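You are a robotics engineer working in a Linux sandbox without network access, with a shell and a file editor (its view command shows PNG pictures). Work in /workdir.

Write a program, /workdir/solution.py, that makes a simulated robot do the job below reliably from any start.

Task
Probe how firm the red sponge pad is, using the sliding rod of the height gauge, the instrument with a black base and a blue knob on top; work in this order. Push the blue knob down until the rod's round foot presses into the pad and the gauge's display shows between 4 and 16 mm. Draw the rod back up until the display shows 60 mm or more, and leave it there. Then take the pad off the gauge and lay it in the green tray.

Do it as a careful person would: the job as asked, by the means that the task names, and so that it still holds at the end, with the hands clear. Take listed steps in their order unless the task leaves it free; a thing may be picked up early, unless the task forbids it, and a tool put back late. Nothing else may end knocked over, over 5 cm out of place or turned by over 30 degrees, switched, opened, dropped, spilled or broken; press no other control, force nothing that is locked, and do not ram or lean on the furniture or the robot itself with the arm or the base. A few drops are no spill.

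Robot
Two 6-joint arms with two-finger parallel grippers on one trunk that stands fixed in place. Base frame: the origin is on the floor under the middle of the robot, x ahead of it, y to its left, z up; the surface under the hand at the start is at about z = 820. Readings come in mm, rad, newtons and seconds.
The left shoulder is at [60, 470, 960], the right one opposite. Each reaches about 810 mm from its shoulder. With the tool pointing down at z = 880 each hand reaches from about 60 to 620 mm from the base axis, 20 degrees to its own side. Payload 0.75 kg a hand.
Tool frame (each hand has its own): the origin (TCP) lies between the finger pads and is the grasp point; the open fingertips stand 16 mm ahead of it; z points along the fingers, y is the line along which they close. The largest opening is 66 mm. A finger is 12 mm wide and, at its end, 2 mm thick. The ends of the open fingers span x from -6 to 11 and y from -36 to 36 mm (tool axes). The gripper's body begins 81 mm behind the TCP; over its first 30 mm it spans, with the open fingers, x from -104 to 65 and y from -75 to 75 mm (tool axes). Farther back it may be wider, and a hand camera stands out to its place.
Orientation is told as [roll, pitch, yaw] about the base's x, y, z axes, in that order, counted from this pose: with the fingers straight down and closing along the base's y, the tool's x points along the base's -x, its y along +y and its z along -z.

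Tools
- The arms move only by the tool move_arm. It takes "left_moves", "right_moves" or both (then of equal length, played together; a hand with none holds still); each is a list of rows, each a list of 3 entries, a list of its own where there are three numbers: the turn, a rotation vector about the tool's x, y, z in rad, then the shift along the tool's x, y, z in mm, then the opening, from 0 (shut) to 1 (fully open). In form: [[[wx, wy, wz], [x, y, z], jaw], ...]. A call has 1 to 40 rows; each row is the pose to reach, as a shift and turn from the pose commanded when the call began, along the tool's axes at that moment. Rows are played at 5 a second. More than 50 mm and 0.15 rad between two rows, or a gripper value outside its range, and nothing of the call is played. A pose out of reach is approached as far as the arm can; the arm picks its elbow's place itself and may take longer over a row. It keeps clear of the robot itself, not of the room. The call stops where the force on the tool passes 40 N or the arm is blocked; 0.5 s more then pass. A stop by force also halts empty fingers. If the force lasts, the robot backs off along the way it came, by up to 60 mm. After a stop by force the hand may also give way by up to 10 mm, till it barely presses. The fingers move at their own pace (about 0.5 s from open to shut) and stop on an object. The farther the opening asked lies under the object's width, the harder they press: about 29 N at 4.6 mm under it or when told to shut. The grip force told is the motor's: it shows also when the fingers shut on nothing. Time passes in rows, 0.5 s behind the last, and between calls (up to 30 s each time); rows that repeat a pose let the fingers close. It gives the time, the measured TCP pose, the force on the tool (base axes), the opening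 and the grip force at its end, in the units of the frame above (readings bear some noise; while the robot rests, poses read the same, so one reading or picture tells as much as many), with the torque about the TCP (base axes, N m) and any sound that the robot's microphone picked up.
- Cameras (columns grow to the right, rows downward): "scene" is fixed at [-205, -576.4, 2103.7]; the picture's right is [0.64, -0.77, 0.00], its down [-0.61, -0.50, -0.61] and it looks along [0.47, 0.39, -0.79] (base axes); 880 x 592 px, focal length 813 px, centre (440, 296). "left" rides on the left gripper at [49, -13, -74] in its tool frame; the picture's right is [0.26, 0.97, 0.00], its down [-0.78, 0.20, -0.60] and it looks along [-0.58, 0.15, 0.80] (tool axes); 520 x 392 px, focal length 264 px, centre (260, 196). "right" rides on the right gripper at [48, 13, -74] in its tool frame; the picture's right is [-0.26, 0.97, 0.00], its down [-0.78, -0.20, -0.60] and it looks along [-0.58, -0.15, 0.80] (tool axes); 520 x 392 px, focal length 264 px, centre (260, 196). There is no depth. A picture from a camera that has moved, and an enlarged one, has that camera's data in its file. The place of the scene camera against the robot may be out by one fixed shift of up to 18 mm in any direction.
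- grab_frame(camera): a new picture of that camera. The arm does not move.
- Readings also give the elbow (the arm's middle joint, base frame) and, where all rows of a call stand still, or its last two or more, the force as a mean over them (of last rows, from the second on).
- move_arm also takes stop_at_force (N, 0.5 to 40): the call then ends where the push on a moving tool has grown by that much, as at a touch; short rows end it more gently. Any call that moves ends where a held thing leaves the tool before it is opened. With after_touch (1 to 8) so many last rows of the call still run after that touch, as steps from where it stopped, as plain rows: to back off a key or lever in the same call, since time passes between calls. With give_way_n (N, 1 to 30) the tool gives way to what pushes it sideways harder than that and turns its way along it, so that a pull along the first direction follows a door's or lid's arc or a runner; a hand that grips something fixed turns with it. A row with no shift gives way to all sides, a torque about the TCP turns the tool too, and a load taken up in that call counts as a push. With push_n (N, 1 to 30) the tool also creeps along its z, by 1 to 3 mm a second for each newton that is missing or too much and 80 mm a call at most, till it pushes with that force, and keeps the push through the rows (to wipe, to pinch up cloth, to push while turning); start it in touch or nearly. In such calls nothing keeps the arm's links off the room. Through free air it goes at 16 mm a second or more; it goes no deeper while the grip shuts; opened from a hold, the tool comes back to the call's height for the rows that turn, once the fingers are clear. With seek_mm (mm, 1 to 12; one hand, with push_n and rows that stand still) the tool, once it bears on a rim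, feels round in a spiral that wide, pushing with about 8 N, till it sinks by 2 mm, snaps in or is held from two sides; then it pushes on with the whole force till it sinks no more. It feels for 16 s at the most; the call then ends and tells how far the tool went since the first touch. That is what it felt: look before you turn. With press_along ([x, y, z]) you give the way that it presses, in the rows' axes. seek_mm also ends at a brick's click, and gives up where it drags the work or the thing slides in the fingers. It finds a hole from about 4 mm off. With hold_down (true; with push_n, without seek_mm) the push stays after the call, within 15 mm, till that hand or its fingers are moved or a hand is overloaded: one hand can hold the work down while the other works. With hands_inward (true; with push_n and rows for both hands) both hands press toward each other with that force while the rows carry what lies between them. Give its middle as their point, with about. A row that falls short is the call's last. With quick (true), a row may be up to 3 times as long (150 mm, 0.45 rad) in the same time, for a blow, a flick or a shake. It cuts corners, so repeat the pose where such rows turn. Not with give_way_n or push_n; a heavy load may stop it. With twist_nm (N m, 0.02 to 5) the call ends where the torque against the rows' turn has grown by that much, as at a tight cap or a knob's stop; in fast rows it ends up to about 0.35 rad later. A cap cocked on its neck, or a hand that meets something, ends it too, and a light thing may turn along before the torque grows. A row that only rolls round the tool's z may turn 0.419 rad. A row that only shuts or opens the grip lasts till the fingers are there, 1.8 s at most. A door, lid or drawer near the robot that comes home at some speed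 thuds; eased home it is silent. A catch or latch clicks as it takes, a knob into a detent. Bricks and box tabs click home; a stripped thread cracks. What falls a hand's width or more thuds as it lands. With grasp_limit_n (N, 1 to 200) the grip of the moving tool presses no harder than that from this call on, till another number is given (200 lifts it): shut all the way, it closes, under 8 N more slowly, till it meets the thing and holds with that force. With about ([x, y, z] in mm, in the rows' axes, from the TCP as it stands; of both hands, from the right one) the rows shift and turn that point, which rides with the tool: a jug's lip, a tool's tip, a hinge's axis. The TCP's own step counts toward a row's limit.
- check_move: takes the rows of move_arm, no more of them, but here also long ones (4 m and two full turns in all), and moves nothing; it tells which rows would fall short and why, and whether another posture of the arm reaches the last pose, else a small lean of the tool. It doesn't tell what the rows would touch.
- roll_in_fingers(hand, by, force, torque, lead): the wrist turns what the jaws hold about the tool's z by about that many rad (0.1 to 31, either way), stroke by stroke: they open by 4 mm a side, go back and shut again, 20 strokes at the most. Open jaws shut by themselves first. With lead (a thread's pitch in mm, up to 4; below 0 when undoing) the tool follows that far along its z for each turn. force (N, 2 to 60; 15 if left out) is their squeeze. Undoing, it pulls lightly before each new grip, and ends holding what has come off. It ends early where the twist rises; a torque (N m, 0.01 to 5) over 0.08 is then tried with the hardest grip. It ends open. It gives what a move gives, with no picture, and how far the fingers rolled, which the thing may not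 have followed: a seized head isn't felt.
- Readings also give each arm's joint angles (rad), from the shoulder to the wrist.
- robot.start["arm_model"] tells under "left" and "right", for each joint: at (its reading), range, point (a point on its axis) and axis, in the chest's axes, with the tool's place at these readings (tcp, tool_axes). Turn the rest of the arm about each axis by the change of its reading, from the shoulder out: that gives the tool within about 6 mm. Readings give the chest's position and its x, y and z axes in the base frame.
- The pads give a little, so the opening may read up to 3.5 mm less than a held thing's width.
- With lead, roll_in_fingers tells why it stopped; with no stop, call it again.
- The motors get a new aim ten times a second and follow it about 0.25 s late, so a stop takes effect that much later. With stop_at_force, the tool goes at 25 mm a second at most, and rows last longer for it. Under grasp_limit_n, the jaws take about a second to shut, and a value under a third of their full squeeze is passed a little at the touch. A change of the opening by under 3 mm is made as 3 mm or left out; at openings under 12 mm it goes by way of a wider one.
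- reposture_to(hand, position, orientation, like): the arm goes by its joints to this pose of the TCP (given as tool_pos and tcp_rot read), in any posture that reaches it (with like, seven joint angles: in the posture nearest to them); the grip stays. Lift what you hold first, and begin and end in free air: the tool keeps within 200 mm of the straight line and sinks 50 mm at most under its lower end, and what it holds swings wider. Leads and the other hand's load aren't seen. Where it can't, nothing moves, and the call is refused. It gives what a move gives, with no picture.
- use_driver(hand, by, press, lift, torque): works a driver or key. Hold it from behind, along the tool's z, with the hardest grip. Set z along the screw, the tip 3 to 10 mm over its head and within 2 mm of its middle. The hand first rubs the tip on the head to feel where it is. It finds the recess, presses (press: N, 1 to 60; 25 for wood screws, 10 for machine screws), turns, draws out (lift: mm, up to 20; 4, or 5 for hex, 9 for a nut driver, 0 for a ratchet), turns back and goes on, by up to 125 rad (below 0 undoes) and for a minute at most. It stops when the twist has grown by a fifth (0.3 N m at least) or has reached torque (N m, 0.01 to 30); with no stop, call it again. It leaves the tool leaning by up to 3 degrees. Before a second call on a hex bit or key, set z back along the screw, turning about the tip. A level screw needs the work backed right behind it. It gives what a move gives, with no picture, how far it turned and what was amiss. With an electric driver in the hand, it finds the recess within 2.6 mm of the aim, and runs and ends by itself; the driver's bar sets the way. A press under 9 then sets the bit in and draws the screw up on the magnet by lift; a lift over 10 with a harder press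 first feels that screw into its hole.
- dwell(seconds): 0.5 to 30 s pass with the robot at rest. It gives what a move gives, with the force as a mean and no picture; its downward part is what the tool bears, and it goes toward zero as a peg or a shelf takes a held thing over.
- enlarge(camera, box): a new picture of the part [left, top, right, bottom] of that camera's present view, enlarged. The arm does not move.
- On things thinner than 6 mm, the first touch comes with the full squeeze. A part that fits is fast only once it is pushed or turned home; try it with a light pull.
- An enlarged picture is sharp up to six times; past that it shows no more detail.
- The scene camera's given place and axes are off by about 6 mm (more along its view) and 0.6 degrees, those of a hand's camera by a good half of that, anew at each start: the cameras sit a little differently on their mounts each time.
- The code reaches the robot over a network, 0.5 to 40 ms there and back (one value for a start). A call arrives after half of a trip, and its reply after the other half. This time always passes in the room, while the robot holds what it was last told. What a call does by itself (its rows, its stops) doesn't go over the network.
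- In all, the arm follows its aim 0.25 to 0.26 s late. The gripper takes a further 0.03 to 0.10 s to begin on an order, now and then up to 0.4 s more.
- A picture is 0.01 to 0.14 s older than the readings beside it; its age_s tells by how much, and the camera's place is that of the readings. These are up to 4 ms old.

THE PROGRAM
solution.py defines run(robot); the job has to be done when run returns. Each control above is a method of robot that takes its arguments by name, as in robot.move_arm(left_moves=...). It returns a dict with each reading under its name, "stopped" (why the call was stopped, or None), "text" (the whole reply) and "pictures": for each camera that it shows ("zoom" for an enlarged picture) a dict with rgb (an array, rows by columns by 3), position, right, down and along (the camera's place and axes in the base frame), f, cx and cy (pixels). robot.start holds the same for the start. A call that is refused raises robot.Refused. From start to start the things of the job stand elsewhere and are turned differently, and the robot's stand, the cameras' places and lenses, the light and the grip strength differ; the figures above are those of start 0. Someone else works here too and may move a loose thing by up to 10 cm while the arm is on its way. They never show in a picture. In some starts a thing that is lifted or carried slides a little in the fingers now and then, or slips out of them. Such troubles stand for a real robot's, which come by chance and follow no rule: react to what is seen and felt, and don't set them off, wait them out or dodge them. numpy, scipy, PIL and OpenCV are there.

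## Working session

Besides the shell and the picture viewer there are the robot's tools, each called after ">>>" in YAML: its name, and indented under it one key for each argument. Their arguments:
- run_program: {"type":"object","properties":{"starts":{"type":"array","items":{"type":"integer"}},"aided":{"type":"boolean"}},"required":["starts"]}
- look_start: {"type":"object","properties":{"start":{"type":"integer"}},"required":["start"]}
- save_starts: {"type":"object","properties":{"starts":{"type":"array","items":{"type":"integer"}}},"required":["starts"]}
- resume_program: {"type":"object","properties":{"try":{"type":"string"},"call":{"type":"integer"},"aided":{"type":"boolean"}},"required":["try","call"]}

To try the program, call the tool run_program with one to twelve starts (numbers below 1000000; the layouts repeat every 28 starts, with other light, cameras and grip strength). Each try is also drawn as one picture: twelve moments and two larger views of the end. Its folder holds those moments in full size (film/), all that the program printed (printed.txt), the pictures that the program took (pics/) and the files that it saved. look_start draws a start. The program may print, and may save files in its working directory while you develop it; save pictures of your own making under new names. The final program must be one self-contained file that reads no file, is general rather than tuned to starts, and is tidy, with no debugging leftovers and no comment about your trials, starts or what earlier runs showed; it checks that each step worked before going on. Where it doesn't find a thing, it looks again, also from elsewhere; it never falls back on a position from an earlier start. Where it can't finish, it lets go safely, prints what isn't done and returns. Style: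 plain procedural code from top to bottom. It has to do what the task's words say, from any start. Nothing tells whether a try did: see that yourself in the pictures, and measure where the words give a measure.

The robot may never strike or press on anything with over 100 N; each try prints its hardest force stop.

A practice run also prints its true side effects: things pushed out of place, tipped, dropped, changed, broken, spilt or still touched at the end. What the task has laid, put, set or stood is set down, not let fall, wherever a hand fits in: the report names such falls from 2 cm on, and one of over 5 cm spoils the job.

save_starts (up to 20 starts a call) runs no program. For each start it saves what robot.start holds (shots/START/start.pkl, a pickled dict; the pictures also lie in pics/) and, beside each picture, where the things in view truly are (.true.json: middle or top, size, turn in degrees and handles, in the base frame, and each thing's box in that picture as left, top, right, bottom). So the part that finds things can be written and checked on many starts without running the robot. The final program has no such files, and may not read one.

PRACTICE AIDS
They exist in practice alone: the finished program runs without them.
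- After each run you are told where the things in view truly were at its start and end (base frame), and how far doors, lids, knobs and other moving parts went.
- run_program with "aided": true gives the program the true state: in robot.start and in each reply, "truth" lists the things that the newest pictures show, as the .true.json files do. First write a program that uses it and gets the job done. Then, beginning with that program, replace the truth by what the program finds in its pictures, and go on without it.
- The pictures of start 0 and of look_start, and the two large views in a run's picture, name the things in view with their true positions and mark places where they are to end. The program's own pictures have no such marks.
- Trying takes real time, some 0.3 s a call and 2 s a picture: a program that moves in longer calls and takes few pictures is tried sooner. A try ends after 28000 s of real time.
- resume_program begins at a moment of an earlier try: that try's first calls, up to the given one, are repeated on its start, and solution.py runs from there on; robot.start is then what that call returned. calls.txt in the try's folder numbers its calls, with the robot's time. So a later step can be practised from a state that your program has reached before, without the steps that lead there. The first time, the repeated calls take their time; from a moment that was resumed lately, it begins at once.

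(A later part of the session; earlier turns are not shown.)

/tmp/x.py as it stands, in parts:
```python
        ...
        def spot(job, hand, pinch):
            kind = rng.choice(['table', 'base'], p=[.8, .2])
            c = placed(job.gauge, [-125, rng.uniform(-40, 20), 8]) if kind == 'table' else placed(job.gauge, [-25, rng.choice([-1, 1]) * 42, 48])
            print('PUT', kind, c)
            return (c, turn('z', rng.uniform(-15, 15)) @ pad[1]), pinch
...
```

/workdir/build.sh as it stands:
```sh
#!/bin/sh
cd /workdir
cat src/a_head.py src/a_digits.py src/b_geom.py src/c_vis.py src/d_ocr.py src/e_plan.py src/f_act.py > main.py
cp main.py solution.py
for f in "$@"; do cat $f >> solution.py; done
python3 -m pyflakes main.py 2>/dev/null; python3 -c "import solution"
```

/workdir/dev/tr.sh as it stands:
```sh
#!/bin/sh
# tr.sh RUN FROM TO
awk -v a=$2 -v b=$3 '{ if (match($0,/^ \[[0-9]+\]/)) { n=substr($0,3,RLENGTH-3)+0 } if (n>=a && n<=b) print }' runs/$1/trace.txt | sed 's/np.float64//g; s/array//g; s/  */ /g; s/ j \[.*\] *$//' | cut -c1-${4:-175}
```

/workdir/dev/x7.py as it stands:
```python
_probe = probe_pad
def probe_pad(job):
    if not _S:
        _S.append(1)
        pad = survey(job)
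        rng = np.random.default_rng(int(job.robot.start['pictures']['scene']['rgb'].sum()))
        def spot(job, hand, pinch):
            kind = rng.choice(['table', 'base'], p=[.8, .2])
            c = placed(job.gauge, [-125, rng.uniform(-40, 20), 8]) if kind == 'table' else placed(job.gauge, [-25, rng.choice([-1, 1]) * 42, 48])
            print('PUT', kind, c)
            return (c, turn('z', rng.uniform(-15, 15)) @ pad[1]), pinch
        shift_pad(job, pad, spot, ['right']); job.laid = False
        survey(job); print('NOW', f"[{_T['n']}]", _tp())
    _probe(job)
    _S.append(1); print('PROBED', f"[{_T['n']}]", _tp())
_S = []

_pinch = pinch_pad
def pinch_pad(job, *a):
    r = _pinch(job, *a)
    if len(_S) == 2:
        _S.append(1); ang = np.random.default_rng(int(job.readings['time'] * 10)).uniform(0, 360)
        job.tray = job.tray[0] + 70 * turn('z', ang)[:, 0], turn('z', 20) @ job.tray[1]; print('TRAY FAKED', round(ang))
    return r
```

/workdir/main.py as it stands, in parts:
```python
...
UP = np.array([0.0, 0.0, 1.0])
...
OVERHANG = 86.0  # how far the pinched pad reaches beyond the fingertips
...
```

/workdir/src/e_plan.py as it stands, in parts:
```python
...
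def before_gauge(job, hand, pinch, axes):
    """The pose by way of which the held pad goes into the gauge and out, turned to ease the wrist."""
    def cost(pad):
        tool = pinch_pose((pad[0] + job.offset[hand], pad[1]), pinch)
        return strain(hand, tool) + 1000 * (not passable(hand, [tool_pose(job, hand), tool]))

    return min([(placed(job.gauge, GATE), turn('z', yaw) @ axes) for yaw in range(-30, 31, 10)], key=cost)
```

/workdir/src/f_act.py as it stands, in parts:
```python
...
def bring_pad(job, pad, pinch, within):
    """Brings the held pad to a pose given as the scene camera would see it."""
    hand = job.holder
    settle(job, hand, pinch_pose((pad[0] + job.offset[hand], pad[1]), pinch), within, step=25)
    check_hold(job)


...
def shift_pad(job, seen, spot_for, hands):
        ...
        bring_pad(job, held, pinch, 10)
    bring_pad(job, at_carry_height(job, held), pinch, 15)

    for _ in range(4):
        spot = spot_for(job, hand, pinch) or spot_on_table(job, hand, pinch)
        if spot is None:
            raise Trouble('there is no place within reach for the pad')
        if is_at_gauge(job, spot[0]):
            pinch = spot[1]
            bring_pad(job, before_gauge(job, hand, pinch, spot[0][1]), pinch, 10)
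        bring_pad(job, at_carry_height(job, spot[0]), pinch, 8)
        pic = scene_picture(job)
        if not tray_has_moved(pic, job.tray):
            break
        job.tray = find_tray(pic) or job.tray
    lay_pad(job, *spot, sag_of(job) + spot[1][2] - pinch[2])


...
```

```bash
cd /workdir; dev/tr.sh 024_start2 39 75 220; dev/tr.sh 024_start10 8 40 220
```

```text
 [39] gauge (([ 536.5, -200.7, 820. ]), (0.0))
 [39] find green (([332.5, 207.7, 840. ]), (92.1)) 0.89
 [39] find red (([ 413.1, -222.5, 848. ]), (77.8)) 0.95
 [39] find red (([ 419. , -226.7, 828. ]), (78.1)) 1.0
NOW [39] TRUE [416.0, -234.0, 828.0] [829.0, 829.0, 829.0, 827.0]
 [40] gauge (([ 536.5, -200.7, 820. ]), (0.1))
 [40] find green (([332.6, 207.7, 840. ]), (92.1)) 0.89
 [40] find red (([ 413.1, -222.5, 848. ]), (77.8)) 0.94
 [40] find red (([ 419. , -226.7, 828. ]), (78.1)) 1.0
 [41] t=42.7 l to [ 343.6 -51.6 1073.8] err [-0.8 3.2 -6.3] [1.5 0.1 0.3] F [-6.4, 16.1, -3.1] w 66.1 0.0
 [42] display 68.5
The rod is up: the display shows 68.5 mm.
 [43] t=46.0 l to [ 300.8 469.8 1158. ] err [ 1.2 -2.2 -7.4] [-1.6 -0.7 -0.7] F [-8.5, -0.8, -11.3] w 66.1 0.0
 [44] gauge (([ 537.4, -201.1, 820. ]), (0.0))
 [44] find green (([332.6, 207.7, 840. ]), (92.1)) 0.89
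 [44] find red (([ 413.1, -222.5, 848. ]), (77.8)) 0.95
 [44] find red (([ 419. , -226.7, 828. ]), (78.1)) 1.0
The pad is not under the foot; putting it back.
 pinch ('right', (([-29. , 13. , -4.5]), (-45.0), 70))
 [45] t=48.4 r to [ 305.7 -319.2 951. ] err [ 2. -0.4 4.8] [-0. -0.2 -0.7] F [-0.4, -1.1, 5.6] w 65.5 0.1
 [46] t=49.3 r to [ 333.4 -301.2 901. ] err [ 0.2 -0.1 -2.1] [-0.3 -0.1 0.3] F [-1.1, -1.0, 4.6] w 65.5 0.1
 [47] pad [ 418. -230.8 831.2] [12. 9.6 12.4] [-2.8 -0.2 77.8] 0.97 TRUE [416.0, -234.0, 828.0] [829.0, 829.0, 829.0, 827.0]
 [48] t=50.5 r to [ 366.3 -277.1 884.6] err [-4.4 -1.9 -4.5] [-0. 0.8 -0.1] F [-7.7, -8.0, 2.2] w 65.5 0.0
 [49] pad [ 416.8 -229.4 831.6] [-1.2 1.4 0.4] [-2.8 -0.5 77.9] 0.91 TRUE [416.0, -234.0, 828.0] [829.0, 829.0, 829.0, 827.0]
 [50] t=51.5 r to [ 376.9 -268.2 864.8] err [-0.7 -0.1 0.2] [-0.1 -0.1 0.2] F [-9.8, -7.6, 3.2] w 65.5 0.2
 [51] pad [ 415.6 -229.3 830.7] [-1.1 0.1 -0.9] [-2.8 -0.6 77.9] 0.86 TRUE [416.0, -234.0, 828.0] [829.0, 829.0, 829.0, 827.0]
 [52] t=52.5 r to [ 384.2 -262.7 849.8] err [ 0.1 -0.4 0.4] [-0.2 -0. 0.3] F [-8.0, -8.0, 4.0] w 65.5 0.1
 [53] t=53.4 r to [ 396. -255.1 846.8] err [0.9 0.9 0.9] [ 0.3 -0.2 -0.2] F [-8.8, -7.3, 1.4] w 65.7 0.0
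 touch None
 [54] t=55.0 r to [ 399.3 -252.7 840.2] err [0. 0. 0.] [0. 0. 0.] F [-1.9, -2.5, 9.2] w 65.7 0.1
 [55] t=57.0 r to [ 399.3 -252.7 840.2] err [-1. 2.2 0.2] [ 0.2 -0.1 0.1] F [-4.2, -1.6, 6.4] w 48.1 1.4
 [56] t=59.4 r to [ 398.3 -250.5 840.4] err [0. 0.1 0.1] [-0.1 -0.1 -0.2] F [0.8, 0.6, 1.9] w 31.5 2.7 j [-5. 21. 5.] stopped in row 2 (right hand): the held thing left the tool; the commanded pose is now the 
 [56] hold right offset [-13. -13.8 -9.2] TRUE [416.0, -234.0, 828.0] [829.0, 829.0, 829.0, 827.0]
 [57] t=60.8 r to [ 378.2 -267.2 910.9] err [-2.3 -1.2 -9.6] [-0.4 1. 0. ] F [1.2, 2.0, -10.3] w 31.1 2.0
 [58] t=61.5 r to [ 378.2 -267.2 910.9] err [-0.3 -0.6 -0.1] [-0.4 0.4 0.1] F [1.2, 1.3, -9.8] w 31.1 2.2
 [58] hold right offset [-3.4 -2.6 2.7] TRUE [416.0, -234.0, 828.0] [829.0, 829.0, 829.0, 827.0]
 [59] t=62.4 r to [ 373.4 -230.7 934.9] err [-0.5 -2.5 0.8] [ 0.1 -0.3 -0.4] F [1.5, -0.5, -7.8] w 31.1 2.5
 [59] hold right offset [-3.4 -2.6 2.7] TRUE [416.0, -234.0, 828.0] [829.0, 829.0, 829.0, 827.0]
 [60] t=63.3 r to [ 373.4 -230.7 979.9] err [ 0. 0.4 -3.2] [-0.3 0.1 -0.3] F [2.2, 0.3, -8.3] w 31.1 2.2
 [60] hold right offset [-3.4 -2.6 2.7] TRUE [416.0, -234.0, 828.0] [829.0, 829.0, 829.0, 827.0]
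 spot [ 511.4 -201.1 868. ] yaw 56 dip 50 room [35.] gap 2 strain 2.1
 [61] t=64.4 r to [ 362.9 -227.7 933. ] err [4.5 1.5 6.6] [ 0.6 -0.5 -0.4] F [10.0, 8.5, -2.6] w 31.1 2.4
 [61] hold right offset [-3.4 -2.6 2.7] TRUE [416.0, -234.0, 828.0] [829.0, 829.0, 829.0, 827.0]
 [62] t=66.1 r to [ 473.2 -221.9 909. ] err [-5.9 3.4 7.8] [ 0.8 -0.9 1.1] F [-11.3, -7.8, -0.3] w 31.3 2.3
 [63] t=66.8 r to [ 473.2 -221.9 909. ] err [-0. 0.7 1.6] [-0.2 0.1 0.2] F [-11.2, -6.6, -0.1] w 31.1 1.9
 [63] hold right offset [-3.4 -2.6 2.7] TRUE [416.0, -234.0, 828.0] [829.0, 829.0, 829.0, 827.0]
 [64] tray moved False
 [65] sag 45 TRUE [495.0, -213.0, 929.0] [914.0, 930.0, 932.0, 918.0]
 [66] t=67.6 r to [ 473.2 -221.9 909. ] err [ 1.4 -0.1 -0.4] [-0.3 -0.1 -0. ] F [-9.1, -6.5, 3.3] w 31.1 1.6
 [66] hold right offset [-3.4 -2.6 2.7] TRUE [495.0, -213.0, 929.0] [914.0, 930.0, 932.0, 918.0]
 [67] t=68.8 r to [ 473.2 -221.9 891. ] err [3.6 1.8 4. ] [ 0.8 -0.4 -0.5] F [-0.2, 1.2, 4.2] w 31.0 0.1
 [68] t=70.3 r to [ 476.8 -220.1 895. ] err [ 0.6 -0.4 0. ] [-0.2 -0.2 0. ] F [0.3, 0.3, 5.0] w 26.8 0.1
 [69] t=71.8 r to [ 477.4 -220.5 895. ] err [-1.4 0. -1.2] [0. 0.5 0.1] F [-4.1, -3.5, 2.0] w 20.0 0.0
 [70] t=73.3 r to [ 476. -220.5 893.8] err [ 0.4 -0.3 0. ] [-0.3 -0.2 0.1] F [-1.9, -2.7, 3.7] w 13.1 0.0
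 [70] hold None offset None TRUE [495.0, -213.0, 929.0] [914.0, 930.0, 932.0, 918.0]
 !! check_hold the pad is not in the fingers
Trying to press the rod into the pad: the pad is not in the fingers.
 [71] t=75.2 r to [ 476.4 -220.8 893.8] err [ 0.9 -0.1 0.6] [ 0.1 -0.3 -0. ] F [-0.4, -1.5, 0.3] w 66.1 0.0
 [72] t=76.1 r to [ 477.3 -220.9 922.4] err [ -4.2 -2.6 -20.6] [-1.3 1.8 -0.1] F [0.8, 0.5, -10.0] w 66.1 0.0
 [73] t=77.0 r to [ 477.3 -220.9 922.4] err [0. 0.3 0.4] [-0.1 0.4 0.1] F [-0.6, 0.7, -9.3] w 66.1 0.0
 [74] t=78.1 r to [ 413.4 -233. 998.7] err [5.5 0.6 5.6] [ 0.6 -1.1 -0.3] F [10.0, 8.4, -0.6] w 66.1 0.1
 [75] t=80.2 r to [ 300.5 -470.5 1158.6] err [-6.8 -2.4 3.6] [ 0.9 -1.2 0.2] F [-9.0, 1.2, -9.4] w 66.1 0.0
 [8] pad [ 519.9 -210.1 875. ] [ 0.5 -0.9 0. ] [-0.1 -1.7 90. ] 0.88 TRUE [513.0, -210.0, 868.0] [867.0, 869.0, 869.0, 869.0]
 [9] t=7.5 r to [ 491. -255.2 890.6] err [ 0.7 -0.4 0.4] [ 0.2 -0. 0.3] F [-11.2, -6.1, 3.6] w 66.1 0.0
 [10] t=8.5 r to [ 500.9 -245.3 887.6] err [-0.7 0.5 -0.1] [-0.2 -0.1 -0.1] F [-11.2, -5.3, 3.7] w 66.1 0.0
 touch None
 [11] t=10.2 r to [ 504.2 -243.6 882. ] err [0. 0. 0.] [0. 0. 0.] F [-10.5, -3.5, 9.4] w 66.1 0.1
 [12] t=12.5 r to [ 504.2 -243.6 882. ] err [0.4 1. 0. ] [0. 0. 0.] F [-7.0, -4.6, 7.1] w 47.8 1.7
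 [13] t=14.2 r to [ 504.6 -242.6 882. ] err [-0.1 -0.2 0.1] [-0. 0. 0.4] F [-9.1, -1.2, 6.8] w 33.6 3.3
 [13] hold right offset [0. 0. 0.] TRUE [513.0, -210.0, 868.0] [867.0, 869.0, 869.0, 869.0]
 [14] t=15.2 r to [ 485. -260.4 911.8] err [ -0.9 2.6 -16.2] [-0.6 1.4 -0.1] F [12.6, 4.7, -6.1] w 33.1 1.7
 [15] hold right offset [15.3 8.7 7. ] TRUE [513.0, -210.0, 868.0] [867.0, 869.0, 869.0, 869.0]
 [15] t=16.4 r to [ 485. -260.4 911.8] err [-0.4 -2.1 -0.7] [-0.4 0.1 0. ] F [1.3, 1.6, 0.0] w 33.1 1.0 j [ 88. 20. -107.] stopped in row 1 (right hand): the held thing left the tool; the commanded pose is now the 
 [15] hold right offset [15.3 8.7 7. ] TRUE [513.0, -210.0, 868.0] [867.0, 869.0, 869.0, 869.0]
 [16] t=18.0 r to [ 387.7 -246.8 935.8] err [ 3.8 -0.5 -3.8] [-0.5 0. -0.5] F [12.2, 4.3, -3.9] w 32.8 0.2
 [17] t=20.0 r to [ 391.5 -247.3 932. ] err [-2.3 1.2 0.9] [0.4 0.1 0.8] F [9.6, 4.7, -2.2] w 25.2 1.0
 [17] hold right offset [15.3 8.7 7. ] TRUE [513.0, -210.0, 868.0] [867.0, 869.0, 869.0, 869.0]
 [18] t=21.0 r to [ 387.7 -246.8 980.8] err [-3.5 -1.6 -6.9] [-0.1 0.8 -0.6] F [0.0, 0.2, -8.2] w 24.9 0.9
 [18] hold right offset [15.3 8.7 7. ] TRUE [513.0, -210.0, 868.0] [867.0, 869.0, 869.0, 869.0]
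PUT table [ 401.1 -255.2 828. ]
 [19] t=21.9 r to [ 401.1 -285.2 980.8] err [-1.2 1.2 1.3] [-0.1 0.2 0.3] F [-0.2, 1.6, -8.0] w 24.9 0.9
 [19] hold right offset [15.3 8.7 7. ] TRUE [513.0, -210.0, 868.0] [867.0, 869.0, 869.0, 869.0]
 [20] tray moved False
 [21] sag 80 TRUE [391.0, -276.0, 920.0] [938.0, 903.0, 905.0, 939.0]
 [22] t=23.5 r to [ 435.4 -240.2 924.6] err [ 1.5 -1.8 11.6] [ 0.5 -1.2 0.2] F [-11.3, -6.5, 3.1] w 24.9 0.7
 [23] t=24.5 r to [ 421.1 -258.9 911.5] err [6.6 2.5 6.3] [ 0.1 -1.2 -0.2] F [1.8, 2.3, 6.6] w 24.9 1.4
 [24] t=25.4 r to [ 410.5 -272.8 893.1] err [-0. 0.7 -0.6] [-0. 0.1 -0.1] F [2.0, 0.7, 5.6] w 24.9 0.6
 [25] t=26.3 r to [ 401.1 -285.2 871.8] err [-1. 0.1 -0.6] [-0.1 0.2 0.1] F [2.8, 2.6, 5.0] w 24.6 0.0
 [26] t=27.8 r to [ 400.1 -285.1 871.2] err [-0.5 -0.7 -0.9] [-0.1 0.1 -0.2] F [0.5, 0.9, 2.8] w 19.7 0.2
 [27] t=29.1 r to [ 399.6 -285.8 870.3] err [ 0.1 -0.4 -0.1] [ 0. -0.3 0.2] F [-0.3, 2.6, 4.6] w 12.8 0.1
 [27] hold None offset None TRUE [391.0, -276.0, 920.0] [938.0, 903.0, 905.0, 939.0]
 !! check_hold the pad is not in the fingers
Trying to press the rod into the pad: the pad is not in the fingers.
 [28] t=31.7 r to [ 399.7 -286.2 870.2] err [ 0.4 -0.3 -0.1] [-0. -0.2 -0.1] F [-0.6, -1.6, -2.6] w 66.1 0.1
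 [29] t=32.6 r to [ 400.1 -286.5 898.1] err [ -7.6 0. -13.2] [0. 2.4 0.2] F [-1.9, -0.8, -8.6] w 66.1 0.1
 [30] t=33.6 r to [ 400.1 -286.5 898.1] err [ 0. -1. -0.5] [-0.3 0.2 -0.2] F [-1.9, 0.4, -7.9] w 66.1 0.0
 [31] t=34.7 r to [ 353.7 -348.4 962. ] err [6.2 1.8 6.1] [ 0.6 -1.4 0.1] F [11.6, 1.4, -1.7] w 66.1 0.0
 [32] t=37.2 r to [ 300.5 -469.6 1158.1] err [-6.6 0.7 1.1] [ 0.3 -0.6 0.3] F [-8.4, 0.9, -11.2] w 66.1 0.0
 [33] gauge (([ 526.3, -217.5, 820. ]), (-0.2))
 [33] find green (([422.6, 198.9, 840. ]), (72.2)) 0.89
 [33] find red (([ 408.4, -210.1, 848. ]), (83.4)) 1.0
 [33] find red (([ 414.5, -213.3, 828. ]), (83.6)) 1.0
 [34] t=41.0 l to [ 345.5 -72.2 1070.7] err [-1.2 3.8 -8.3] [1.4 0.2 0.5] F [-5.8, 16.3, -3.5] w 66.1 0.0
 [35] display 68.5
The rod is up: the display shows 68.5 mm.
 [36] t=44.4 l to [ 300.4 470.6 1158.2] err [ 3.7 -4.2 -4.8] [-1.4 -0.5 -0.9] F [-9.3, -0.4, -10.1] w 66.1 0.0
 [37] gauge (([ 527.2, -217.9, 820. ]), (-0.1))
 [37] find green (([422.6, 198.9, 840. ]), (72.2)) 0.89
 [37] find red (([ 408.4, -210.1, 848. ]), (83.4)) 1.0
 [37] find red (([ 414.5, -213.3, 828. ]), (83.6)) 1.0
The pad is not under the foot; putting it back.
 pinch ('right', (([-29. , 13. , -4.5]), (-45.0), 70))
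 [38] t=46.8 r to [ 337.6 -292.7 967.2] err [ 1.6 -2.2 2.9] [-0.2 0. -0.7] F [2.3, 0.5, 7.0] w 66.1 0.1
 [39] t=47.9 r to [ 363.4 -272.1 917.2] err [-2. -0.2 -3.8] [-0.4 0.4 0.3] F [-4.2, -2.4, 2.6] w 66.1 0.0
 [40] pad [ 422.7 -207.9 825.2] [-7.1 -3.4 -9.8] [ 0.9 -0.2 83.6] 0.9 TRUE [424.0, -205.0, 828.0] [829.0, 829.0, 829.0, 827.0]
```

View /workdir/runs/024_start2/film.png

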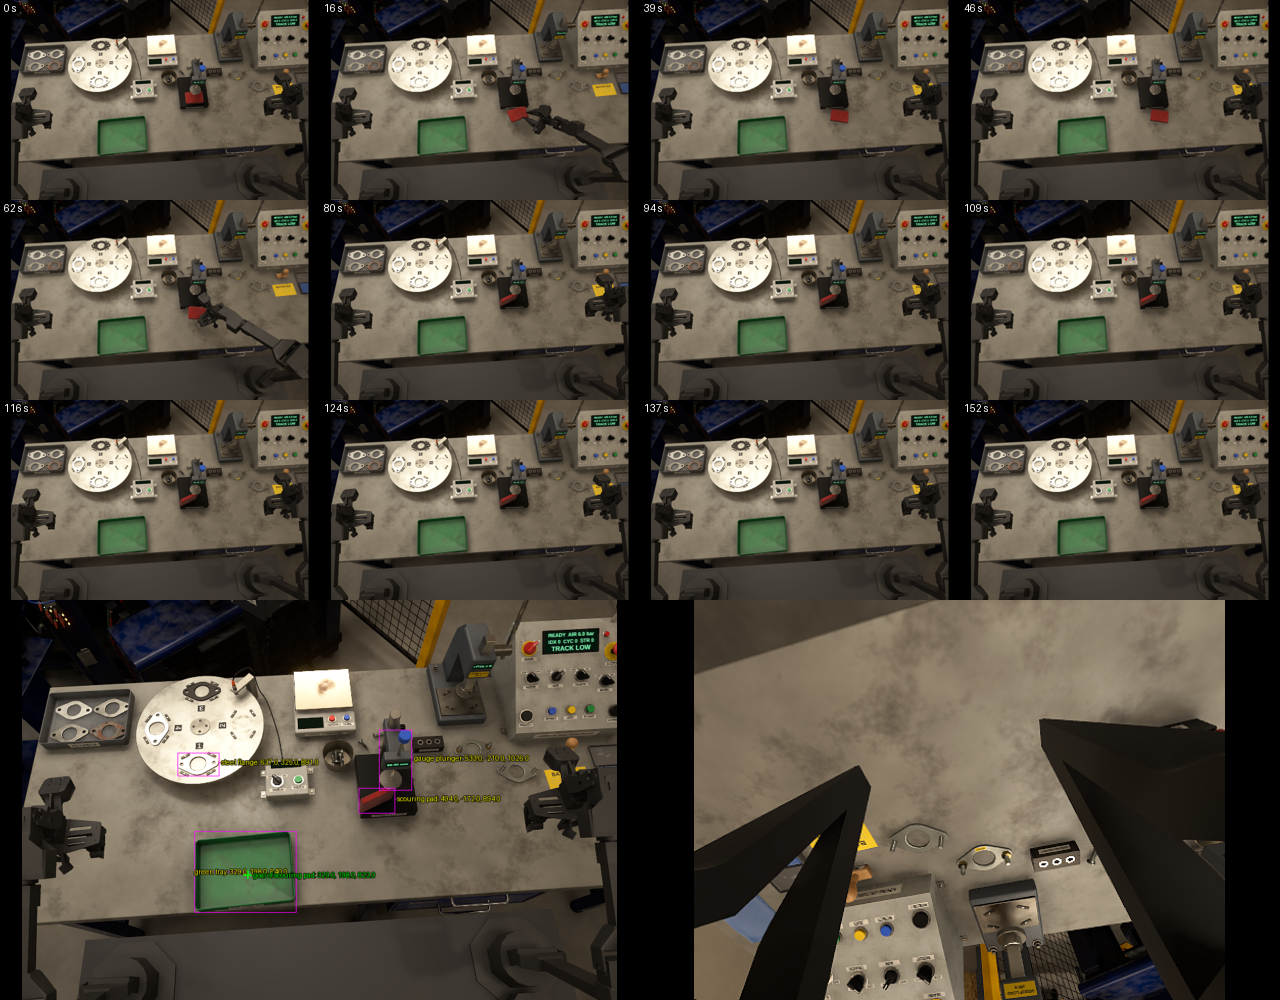

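```bash
cd /workdir; cat > /tmp/e.py <<'E'
import sys
sys.path.insert(0,'dev'); from edit import *
sub('src/f_act.py', """            pinch = spot[1]
            bring_pad(job, before_gauge(job, hand, pinch, spot[0][1]), pinch, 10)
""", """            end_rises, pinch = OVERHANG * np.sin(np.radians(pinch[2] - spot[1][2])), spot[1]
            gate, axes = before_gauge(job, hand, pinch, spot[0][1])
            bring_pad(job, (gate - end_rises * UP, axes), pinch, 8)
""")
E
python3 /tmp/e.py; cat dev/x7.py src/z_debug.py > /tmp/x.py; ./build.sh /tmp/x.py
```

```text
(no output)
```

>>> run_program:
  starts: [2,0,5,15,9,12,20,27]
  aided: true

```text
start 2: the program ran to its end; ended at 159 s after 158 calls; force stops 0; side effects: none; picture: runs/025_start2/film.png
truly, at the start (base frame, mm): gauge plunger middle [533.0, -210.0, 1026.0], slid to 1.3 (shut 0.0, open 70.0); scouring pad middle [513.0, -210.0, 868.0]; green tray top [329.0, 198.0, 823.0], turned -88.0 degrees; green tray middle [329.0, 198.0, 840.0], turned -88.0 degrees
truly, at the end (base frame, mm): gauge plunger middle [533.0, -209.0, 1023.0], slid to 4.2 (shut 0.0, open 70.0); scouring pad middle [318.0, 181.0, 832.0]; green tray top [329.0, 198.0, 823.0], turned -88.0 degrees; green tray middle [329.0, 198.0, 840.0], turned -88.0 degrees; steel flange middle [637.0, 325.0, 891.0], turned -90.0 degrees
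truly, parts that move: gauge plunger slides from 0 (shut) to 70 (open) mm: 1.3 at the start, 1.3 to 57.1 on the way, 4.2 at the end; round table index button slides from 0 (shut) to 4 (open) mm: -0 at the start, -0 to -0 on the way, -0 at the end; upper bench drawer slides from 0 (shut) to 360 (open) mm: 0 at the start, 0 to 0 on the way, 0 at the end; round table power switch turns from 0 (shut) to 90 (open) degrees: 0 at the start, 0 to 0 on the way, 0 at the end; scale tare button slides from 0 (shut) to 4 (open) mm: -0 at the start, -0 to -0 on the way, -0 at the end
PUT table [ 411.4 -220.2  828. ]
NOW [36] TRUE [412.0, -234.0, 828.0] [829.0, 829.0, 829.0, 827.0]
The rod is up: the display shows 68.6 mm.
The pad is not under the foot; putting it back.
Rod pressed down: the display shows 12.9 mm.
PROBED [99] TRUE [520.0, -217.0, 867.0] [868.0, 869.0, 870.0, 867.0]
The rod is up: the display shows 66.0 mm.
TRAY FAKED 30
The pad lies in the tray.
The rod is up: the display shows 65.8 mm.
Done.

start 0: the program ran to its end; ended at 162 s after 157 calls; force stops 0; side effects: none; picture: runs/025_start0/film.png
truly, at the start (base frame, mm): gauge plunger middle [533.0, -260.0, 1026.0], slid to 1.3 (shut 0.0, open 70.0); scouring pad middle [513.0, -260.0, 868.0]; green tray top [386.0, -3.0, 823.0], turned 85.0 degrees; height gauge middle [560.0, -260.0, 960.0], turned -90.0 degrees
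truly, at the end (base frame, mm): gauge plunger middle [533.0, -260.0, 1024.0], slid to 3.2 (shut 0.0, open 70.0); scouring pad middle [387.0, 11.0, 832.0]; green tray top [384.0, -6.0, 823.0], turned 85.0 degrees; height gauge middle [560.0, -260.0, 960.0], turned -90.0 degrees
truly, parts that move: gauge plunger slides from 0 (shut) to 70 (open) mm: 1.3 at the start, 1.3 to 57.9 on the way, 3.2 at the end; round table index button slides from 0 (shut) to 4 (open) mm: -0 at the start, -0 to -0 on the way, -0 at the end; round table power switch turns from 0 (shut) to 90 (open) degrees: 0 at the start, 0 to 0 on the way, 0 at the end; upper bench drawer slides from 0 (shut) to 360 (open) mm: 0 at the start, 0 to 0 on the way, 0 at the end; scale power button slides from 0 (shut) to 4 (open) mm: -0 at the start, -0 to -0 on the way, -0 at the end; scale tare button slides from 0 (shut) to 4 (open) mm: -0 at the start, -0 to -0 on the way, -0 at the end
PUT table [ 398.7 -244.2  828. ]
NOW [34] TRUE [405.0, -238.0, 828.0] [829.0, 829.0, 829.0, 827.0]
The rod is up: the display shows 68.5 mm.
The pad is not under the foot; putting it back.
Rod pressed down: the display shows 12.2 mm.
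PROBED [98] TRUE [507.0, -260.0, 867.0] [867.0, 862.0, 863.0, 868.0]
The rod is up: the display shows 67.0 mm.
TRAY FAKED 49
The pad lies in the tray.
The rod is up: the display shows 66.8 mm.
Done.

start 5: the program ran to its end; ended at 166 s after 162 calls; force stops 0; side effects: none; picture: runs/025_start5/film.png
truly, at the start (base frame, mm): gauge plunger middle [533.0, -210.0, 1026.0], slid to 1.3 (shut 0.0, open 70.0); scouring pad middle [513.0, -210.0, 868.0]; green tray top [373.0, 121.0, 823.0], turned -23.0 degrees
truly, at the end (base frame, mm): gauge plunger middle [534.0, -210.0, 1024.0], slid to 3.6 (shut 0.0, open 70.0); scouring pad middle [370.0, 156.0, 832.0]; green tray top [373.0, 121.0, 823.0], turned -23.0 degrees; steel flange middle [637.0, 325.0, 891.0], turned -90.0 degrees
truly, parts that move: gauge plunger slides from 0 (shut) to 70 (open) mm: 1.3 at the start, 1.3 to 58 on the way, 3.6 at the end; round table index button slides from 0 (shut) to 4 (open) mm: -0 at the start, -0 to -0 on the way, -0 at the end; round table power switch turns from 0 (shut) to 90 (open) degrees: 0 at the start, 0 to 0 on the way, 0 at the end; upper bench drawer slides from 0 (shut) to 360 (open) mm: 0 at the start, 0 to 0 on the way, 0 at the end; small round table turns from 0 (shut) to 360 (open) degrees: -0 at the start, -0 to -0 on the way, -0 at the end
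PUT base [ 507.5 -266.   868. ]
NOW [42] TRUE [500.0, -251.0, 868.0] [869.0, 869.0, 869.0, 867.0]
The rod is up: the display shows 68.4 mm.
The pad is not under the foot; putting it back.
Rod pressed down: the display shows 12.0 mm.
PROBED [104] TRUE [499.0, -214.0, 868.0] [867.0, 862.0, 863.0, 868.0]
The rod is up: the display shows 66.6 mm.
TRAY FAKED 169
The pad lies in the tray.
The rod is up: the display shows 66.4 mm.
Done.

start 15: the program ran to its end; ended at 159 s after 153 calls; force stops 0; side effects: none; picture: runs/025_start15/film.png
truly, at the start (base frame, mm): gauge plunger middle [533.0, -210.0, 1026.0], slid to 1.3 (shut 0.0, open 70.0); scouring pad middle [513.0, -210.0, 868.0]; green tray top [335.0, 152.0, 823.0], turned -110.0 degrees
truly, at the end (base frame, mm): gauge plunger middle [533.0, -209.0, 1023.0], slid to 4.3 (shut 0.0, open 70.0); scouring pad middle [320.0, 122.0, 832.0]; green tray top [335.0, 152.0, 823.0], turned -110.0 degrees; steel flange middle [637.0, 325.0, 891.0], turned -90.0 degrees
truly, parts that move: gauge plunger slides from 0 (shut) to 70 (open) mm: 1.3 at the start, 1.3 to 57.2 on the way, 4.3 at the end; round table index button slides from 0 (shut) to 4 (open) mm: -0 at the start, -0 to -0 on the way, -0 at the end; upper bench drawer slides from 0 (shut) to 360 (open) mm: 0 at the start, 0 to 0 on the way, 0 at the end; round table power switch turns from 0 (shut) to 90 (open) degrees: 0 at the start, 0 to 0 on the way, 0 at the end
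PUT table [ 402.7 -202.9  828. ]
NOW [34] TRUE [399.0, -192.0, 828.0] [827.0, 829.0, 829.0, 829.0]
The rod is up: the display shows 68.5 mm.
The pad is not under the foot; putting it back.
Rod pressed down: the display shows 12.8 mm.
PROBED [94] TRUE [500.0, -199.0, 868.0] [867.0, 862.0, 863.0, 867.0]
The rod is up: the display shows 65.9 mm.
TRAY FAKED 17
The pad lies in the tray.
The rod is up: the display shows 65.7 mm.
Done.

start 9: the program ran to its end; ended at 243 s after 227 calls; force stops 0; side effects: none; picture: runs/025_start9/film.png
truly, at the start (base frame, mm): gauge plunger middle [533.0, -210.0, 1026.0], slid to 1.3 (shut 0.0, open 70.0); scouring pad middle [513.0, -210.0, 868.0]; green tray top [386.0, 190.0, 823.0], turned 22.0 degrees; green tray middle [386.0, 190.0, 840.0], turned 22.0 degrees
truly, at the end (base frame, mm): gauge plunger middle [533.0, -210.0, 1022.0], slid to 5.4 (shut 0.0, open 70.0); scouring pad middle [418.0, 195.0, 832.0]; green tray top [383.0, 192.0, 823.0], turned 22.0 degrees; green tray middle [383.0, 192.0, 840.0], turned 22.0 degrees; steel flange middle [637.0, 325.0, 891.0], turned -90.0 degrees
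truly, parts that move: gauge plunger slides from 0 (shut) to 70 (open) mm: 1.3 at the start, 1.3 to 56.6 on the way, 5.4 at the end; round table index button slides from 0 (shut) to 4 (open) mm: -0 at the start, -0 to -0 on the way, -0 at the end; upper bench drawer slides from 0 (shut) to 360 (open) mm: 0 at the start, 0 to 0 on the way, 0 at the end; round table power switch turns from 0 (shut) to 90 (open) degrees: 0 at the start, 0 to 0 on the way, 0 at the end; small round table turns from 0 (shut) to 360 (open) degrees: -0 at the start, -0 to -0 on the way, -0 at the end
PUT table [ 417.4 -236.   828. ]
NOW [39] TRUE [411.0, -227.0, 828.0] [829.0, 829.0, 829.0, 827.0]
The rod is up: the display shows 68.5 mm.
The pad is not under the foot; putting it back.
Rod pressed down: the display shows 13.4 mm.
PROBED [99] TRUE [513.0, -220.0, 867.0] [868.0, 869.0, 862.0, 868.0]
The rod is up: the display shows 64.9 mm.
TRAY FAKED 352
Trying to lay the pad in the tray: the pad is not in the fingers.
The pad does not lie free and flat; pushing it clear.
The pad lies in the tray.
The rod is up: the display shows 64.6 mm.
Done.

start 12: the program ran to its end; ended at 163 s after 159 calls; force stops 0; side effects: none; picture: runs/025_start12/film.png
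truly, at the start (base frame, mm): gauge plunger middle [583.0, -210.0, 1026.0], slid to 1.3 (shut 0.0, open 70.0); scouring pad middle [563.0, -210.0, 868.0]; green tray top [379.0, 144.0, 823.0], turned 84.0 degrees
truly, at the end (base frame, mm): gauge plunger middle [583.0, -210.0, 1024.0], slid to 3.4 (shut 0.0, open 70.0); scouring pad middle [389.0, 176.0, 832.0]; green tray top [379.0, 144.0, 823.0], turned 84.0 degrees
truly, parts that move: gauge plunger slides from 0 (shut) to 70 (open) mm: 1.3 at the start, 1.3 to 57.4 on the way, 3.4 at the end; round table index button slides from 0 (shut) to 4 (open) mm: -0 at the start, -0 to -0 on the way, -0 at the end; round table power switch turns from 0 (shut) to 90 (open) degrees: 0 at the start, 0 to 0 on the way, 0 at the end; upper bench drawer slides from 0 (shut) to 360 (open) mm: 0 at the start, 0 to 0 on the way, 0 at the end
PUT base [ 554.5 -254.9  868. ]
NOW [38] TRUE [553.0, -249.0, 868.0] [867.0, 869.0, 869.0, 869.0]
The rod is up: the display shows 68.4 mm.
The pad is not under the foot; putting it back.
Rod pressed down: the display shows 12.6 mm.
PROBED [99] TRUE [552.0, -211.0, 868.0] [867.0, 862.0, 863.0, 868.0]
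The rod is up: the display shows 66.8 mm.
TRAY FAKED 350
The pad lies in the tray.
The rod is up: the display shows 66.6 mm.
Done.

start 20: the program ran to its end; ended at 158 s after 150 calls; force stops 0; side effects: none; picture: runs/025_start20/film.png
truly, at the start (base frame, mm): gauge plunger middle [533.0, -210.0, 1026.0], slid to 1.3 (shut 0.0, open 70.0); scouring pad middle [513.0, -210.0, 868.0]; green tray top [313.0, 63.0, 823.0], turned 80.0 degrees
truly, at the end (base frame, mm): gauge plunger middle [533.0, -208.0, 1021.0], slid to 6.0 (shut 0.0, open 70.0); scouring pad middle [313.0, 91.0, 832.0]; green tray top [313.0, 62.0, 823.0], turned 80.0 degrees; steel flange middle [637.0, 325.0, 891.0], turned -90.0 degrees
truly, parts that move: gauge plunger slides from 0 (shut) to 70 (open) mm: 1.3 at the start, 1.3 to 57.1 on the way, 6 at the end; round table index button slides from 0 (shut) to 4 (open) mm: -0 at the start, -0 to -0 on the way, -0 at the end; upper bench drawer slides from 0 (shut) to 360 (open) mm: 0 at the start, 0 to 0 on the way, 0 at the end; round table power switch turns from 0 (shut) to 90 (open) degrees: 0 at the start, 0 to 0 on the way, 0 at the end
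PUT table [ 396.7 -235.   828. ]
NOW [33] TRUE [405.0, -223.0, 828.0] [827.0, 829.0, 829.0, 829.0]
The rod is up: the display shows 68.5 mm.
The pad is not under the foot; putting it back.
Rod pressed down: the display shows 12.9 mm.
PROBED [95] TRUE [511.0, -207.0, 867.0] [867.0, 862.0, 862.0, 867.0]
The rod is up: the display shows 64.2 mm.
TRAY FAKED 103
The pad lies in the tray.
The rod is up: the display shows 64.0 mm.
Done.

start 27: the program ran to its end; ended at 156 s after 153 calls; force stops 0; side effects: none; picture: runs/025_start27/film.png
truly, at the start (base frame, mm): gauge plunger middle [583.0, -210.0, 1026.0], slid to 1.3 (shut 0.0, open 70.0); scouring pad middle [563.0, -210.0, 868.0]; green tray top [398.0, 62.0, 823.0], turned 113.0 degrees
truly, at the end (base frame, mm): gauge plunger middle [583.0, -210.0, 1025.0], slid to 2.3 (shut 0.0, open 70.0); scouring pad middle [404.0, 84.0, 832.0]; green tray top [398.0, 62.0, 823.0], turned 113.0 degrees
truly, parts that move: gauge plunger slides from 0 (shut) to 70 (open) mm: 1.3 at the start, 1.3 to 56.8 on the way, 2.3 at the end; round table index button slides from 0 (shut) to 4 (open) mm: -0 at the start, -0 to -0 on the way, -0 at the end; upper bench drawer slides from 0 (shut) to 360 (open) mm: 0 at the start, 0 to 0 on the way, 0 at the end; round table power switch turns from 0 (shut) to 90 (open) degrees: 0 at the start, 0 to 0 on the way, 0 at the end
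PUT table [ 463.8 -250.8  828. ]
NOW [34] TRUE [454.0, -240.0, 828.0] [827.0, 829.0, 829.0, 829.0]
The rod is up: the display shows 68.5 mm.
The pad is not under the foot; putting it back.
Rod pressed down: the display shows 13.2 mm.
PROBED [95] TRUE [554.0, -215.0, 868.0] [868.0, 869.0, 862.0, 868.0]
The rod is up: the display shows 67.9 mm.
TRAY FAKED 17
The pad lies in the tray.
The rod is up: the display shows 67.7 mm.
Done.
```

```bash
cd /workdir; dev/tr.sh 025_start9 112 150 220
```

```text
 [112] gauge (([ 542.9, -221.2, 820. ]), (-0.4))
 [112] find green (([395.4, 180.9, 840. ]), (22.0)) 1.0
 [112] find red (([ 528.1, -237.1, 848. ]), (45.9)) 0.74
 [112] find red (([ 523.4, -234.1, 868. ]), (45.5)) 0.75
 pinch ('right', (([-29. , 13. , -4.5]), (-45.0), 50))
 [113] t=113.0 r to [ 377.2 -222. 998.4] err [-2.4 -2.3 1.8] [ 0.3 0.5 -0.3] F [-0.3, 0.0, 3.7] w 65.9 0.0
 [114] t=113.9 r to [ 410.2 -221.7 948.4] err [ 0.1 2. -0.1] [-0.2 -0.1 0.2] F [-0.5, 1.2, 5.6] w 65.9 0.0
 [115] pad [ 511.5 -202.5 874.3] [1.8 7. 6.3] [-3.7 1.2 53.1] 0.96 TRUE [514.0, -221.0, 868.0] [869.0, 869.0, 869.0, 867.0]
 [116] t=115.1 r to [ 439.9 -223.6 926.1] err [-0.3 -1.3 -0.8] [ 0.2 -0.1 -0.1] F [-1.2, -0.6, 5.0] w 65.9 0.0
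 [117] pad [ 508.1 -203.8 872.5] [-3.4 -1.3 -1.8] [-3.5 1.5 53.3] 0.89 TRUE [514.0, -221.0, 868.0] [869.0, 869.0, 869.0, 867.0]
 [118] t=116.1 r to [ 450.4 -223. 904.6] err [-3. -2.3 -2.3] [-0.7 0.4 -0.1] F [-8.2, -6.7, 2.5] w 65.9 0.0
 [119] pad [ 507.6 -203. 871.1] [-0.5 0.8 -1.4] [-3.4 1.6 53.1] 0.87 TRUE [514.0, -221.0, 868.0] [869.0, 869.0, 869.0, 867.0]
 [120] t=117.1 r to [ 459.8 -220.6 889.3] err [ 0.2 0.6 -0.9] [0. 0.3 0.5] F [-9.5, -7.4, 3.3] w 65.9 0.0
 [121] t=118.0 r to [ 473.7 -218.6 886.3] err [ 0.8 1. -0.3] [-0.1 -0.1 -0.1] F [-9.1, -8.3, 1.7] w 65.9 0.1
 touch None
 [122] t=119.8 r to [ 478.7 -215.5 880.3] err [0. 0. 0.] [0. 0. 0.] F [-1.2, 0.6, 9.1] w 65.9 0.1
 [123] t=121.7 r to [ 478.7 -215.5 880.3] err [0.5 1. 0. ] [ 0. -0.5 0.5] F [-0.2, 2.2, 6.9] w 50.7 0.7
 [124] t=123.4 r to [ 479.2 -214.5 880.3] err [ 0.5 -1. -0.2] [-0.1 0.1 -0.1] F [-1.7, 2.7, 9.2] w 33.4 3.6
 [124] hold right offset [-13.7 24.6 0. ] TRUE [514.0, -221.0, 868.0] [869.0, 869.0, 869.0, 867.0]
TRAY FAKED 352
 [125] t=124.3 r to [ 450.1 -214.8 909.5] err [ -0.8 -2.1 -16.3] [-1.2 1.4 -0.1] F [10.5, 8.8, -5.0] w 33.2 2.7
 [127] t=127.0 r to [ 448.5 -216.7 903.9] err [0.8 0.3 0.7] [ 0. -0.2 0.1] F [1.6, 1.5, 1.9] w 24.7 1.2
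 [127] hold right offset [-15.8 31.1 3.1] TRUE [514.0, -221.0, 868.0] [869.0, 869.0, 869.0, 867.0]
 [127] t=127.0 r to [ 450.1 -214.8 909.5] err [-0.8 -1.6 -4.9] [-0.3 0.6 -0.2] F [1.6, 1.5, 1.9] w 24.7 1.2
 [127] hold right offset [-15.8 31.1 3.1] TRUE [514.0, -221.0, 868.0] [869.0, 869.0, 869.0, 867.0]
 [128] t=128.8 r to [ 355.9 -212.8 933.5] err [ 0.7 0.3 -5.4] [-0.5 0.5 -0.1] F [7.4, 10.6, -3.4] w 27.2 0.1
 [129] t=130.3 r to [ 356.6 -212.5 928.1] err [-0.7 0.7 0.2] [-0.1 -0.2 -0.1] F [5.0, 4.5, -2.1] w 20.1 0.0
 [130] t=131.8 r to [ 355.9 -211.8 928.3] err [ 0.1 -0.1 0.2] [ 0.1 -0. -0. ] F [5.3, 8.3, -1.4] w 13.1 0.0
 [130] hold None offset None TRUE [514.0, -221.0, 868.0] [869.0, 869.0, 869.0, 867.0]
 !! check_hold the pad is not in the fingers
Trying to lay the pad in the tray: the pad is not in the fingers.
 [131] t=133.4 r to [ 356. -211.9 928.5] err [0.7 0.4 0.4] [ 0.1 -0.2 0.4] F [6.1, 9.9, -2.5] w 65.9 0.0
 [132] t=134.3 r to [ 356.7 -211.5 956.9] err [-2. -2.6 -4.8] [-0.6 0.6 -0. ] F [0.9, 0.5, -8.3] w 65.9 0.0
 [133] t=135.4 r to [ 294.6 -236.2 1028.9] err [ 1.3 -1.4 1.6] [ 0.2 -0.5 -0.3] F [1.3, 0.8, -7.5] w 65.9 0.1
 [134] t=137.3 r to [ 300.4 -470.5 1158.5] err [-5.7 0.6 3.2] [ 1.6 -0.7 0.2] F [-7.0, 0.1, -9.1] w 65.9 0.0
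 [135] gauge (([ 542.9, -221.2, 820. ]), (-0.5))
 [135] find green (([395.4, 180.9, 840. ]), (22.0)) 1.0
 [135] find red (([ 464.6, -216.9, 848. ]), (37.7)) 0.85
 [135] find red (([ 469.1, -219.2, 828. ]), (37.3)) 0.92
 pinch ('right', (([-29. , 13. , -4.5]), (-45.0), 65))
 [136] t=140.1 r to [ 324.5 -182. 963. ] err [ 1.1 -9.2 -2.6] [-0.9 0.7 -0.5] F [-6.9, -8.7, -1.2] w 65.9 0.0
 [137] t=141.0 r to [ 357.2 -186.5 913. ] err [1.1 4.2 2.8] [-0. -0.1 0.5] F [-5.2, -6.0, 2.1] w 65.9 0.0
 [138] pad [ 456.9 -186.1 868.1] [ 3.6 2. 37.1] [-29.8 -29.3 52.9] 0.95 TRUE [455.0, -203.0, 862.0] [893.0, 874.0, 830.0, 849.0]
 [139] t=143.6 r to [ 300.4 -470.5 1158.5] err [-1.3 2.2 -6.1] [ 0.5 -0.6 -0.1] F [-7.8, 0.5, -9.7] w 65.9 0.0
 [140] gauge (([ 542.9, -221.2, 820. ]), (-0.5))
 [140] find green (([395.4, 180.9, 840. ]), (22.0)) 1.0
 [140] find red (([ 464.7, -216.9, 848. ]), (37.7)) 0.85
 [140] find red (([ 469.1, -219.2, 828. ]), (37.3)) 0.92
 sweep [ 464.8 -216.9 848. ] ('right', ([ 0.7, 0.2, -0.6]), ([ 364.8, -216.9, 820. ]), ([ 519.2, -191.5, 867. ]), ([ 428.6, -233.8, 867. ]))
The pad does not lie free and flat; pushing it clear.
 [141] t=146.4 r to [ 338.9 -187.9 946.4] err [-0. -3.1 4.1] [ 0.3 0.3 -0.2] F [0.9, 0.6, 5.2] w 20.1 0.1
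 [142] t=147.3 r to [ 338.9 -187.9 881.4] err [ 2.7 -0.5 2.1] [ 0.3 -0.4 -0.5] F [1.4, 1.3, 3.5] w 20.1 0.0
 [143] t=148.1 r to [ 338.9 -187.9 848.4] err [ 0.3 2.1 -0.9] [-0.2 0.2 0.5] F [2.9, 1.2, 5.9] w 20.1 0.1
 touch None
 [145] t=151.5 r to [ 339.3 -185.1 836.4] err [0. 0. 0.] [0. 0. 0.] F [1.2, -1.0, 6.1] w 20.1 0.1
 [146] t=152.8 r to [ 338.9 -187.9 946.4] err [ -3.9 -4.3 -15.4] [-1.7 1.2 0.1] F [-0.1, 0.7, -9.2] w 20.1 0.1
 [147] t=154.5 r to [ 444.4 -172.9 943.4] err [-0.5 -1.4 12.5] [ 1.5 -0.7 -0.3] F [-8.5, -8.3, 1.2] w 20.1 0.0
 [148] t=155.2 r to [ 444.4 -172.9 943.4] err [ 1.4 -0.3 -0.4] [-0.1 0.3 -0.3] F [-6.4, -10.5, 0.2] w 20.1 0.0
 [149] t=156.3 r to [ 483.5 -164.6 913.4] err [-1. 1.5 0.7] [-0.2 0.4 0.2] F [-8.7, -6.4, 3.7] w 20.1 0.1
 [150] t=157.3 r to [ 493.3 -162.5 883.4] err [0.6 0.1 1.6] [ 0.2 -0.4 0.2] F [-9.4, -7.2, 4.6] w 20.1 0.1
```

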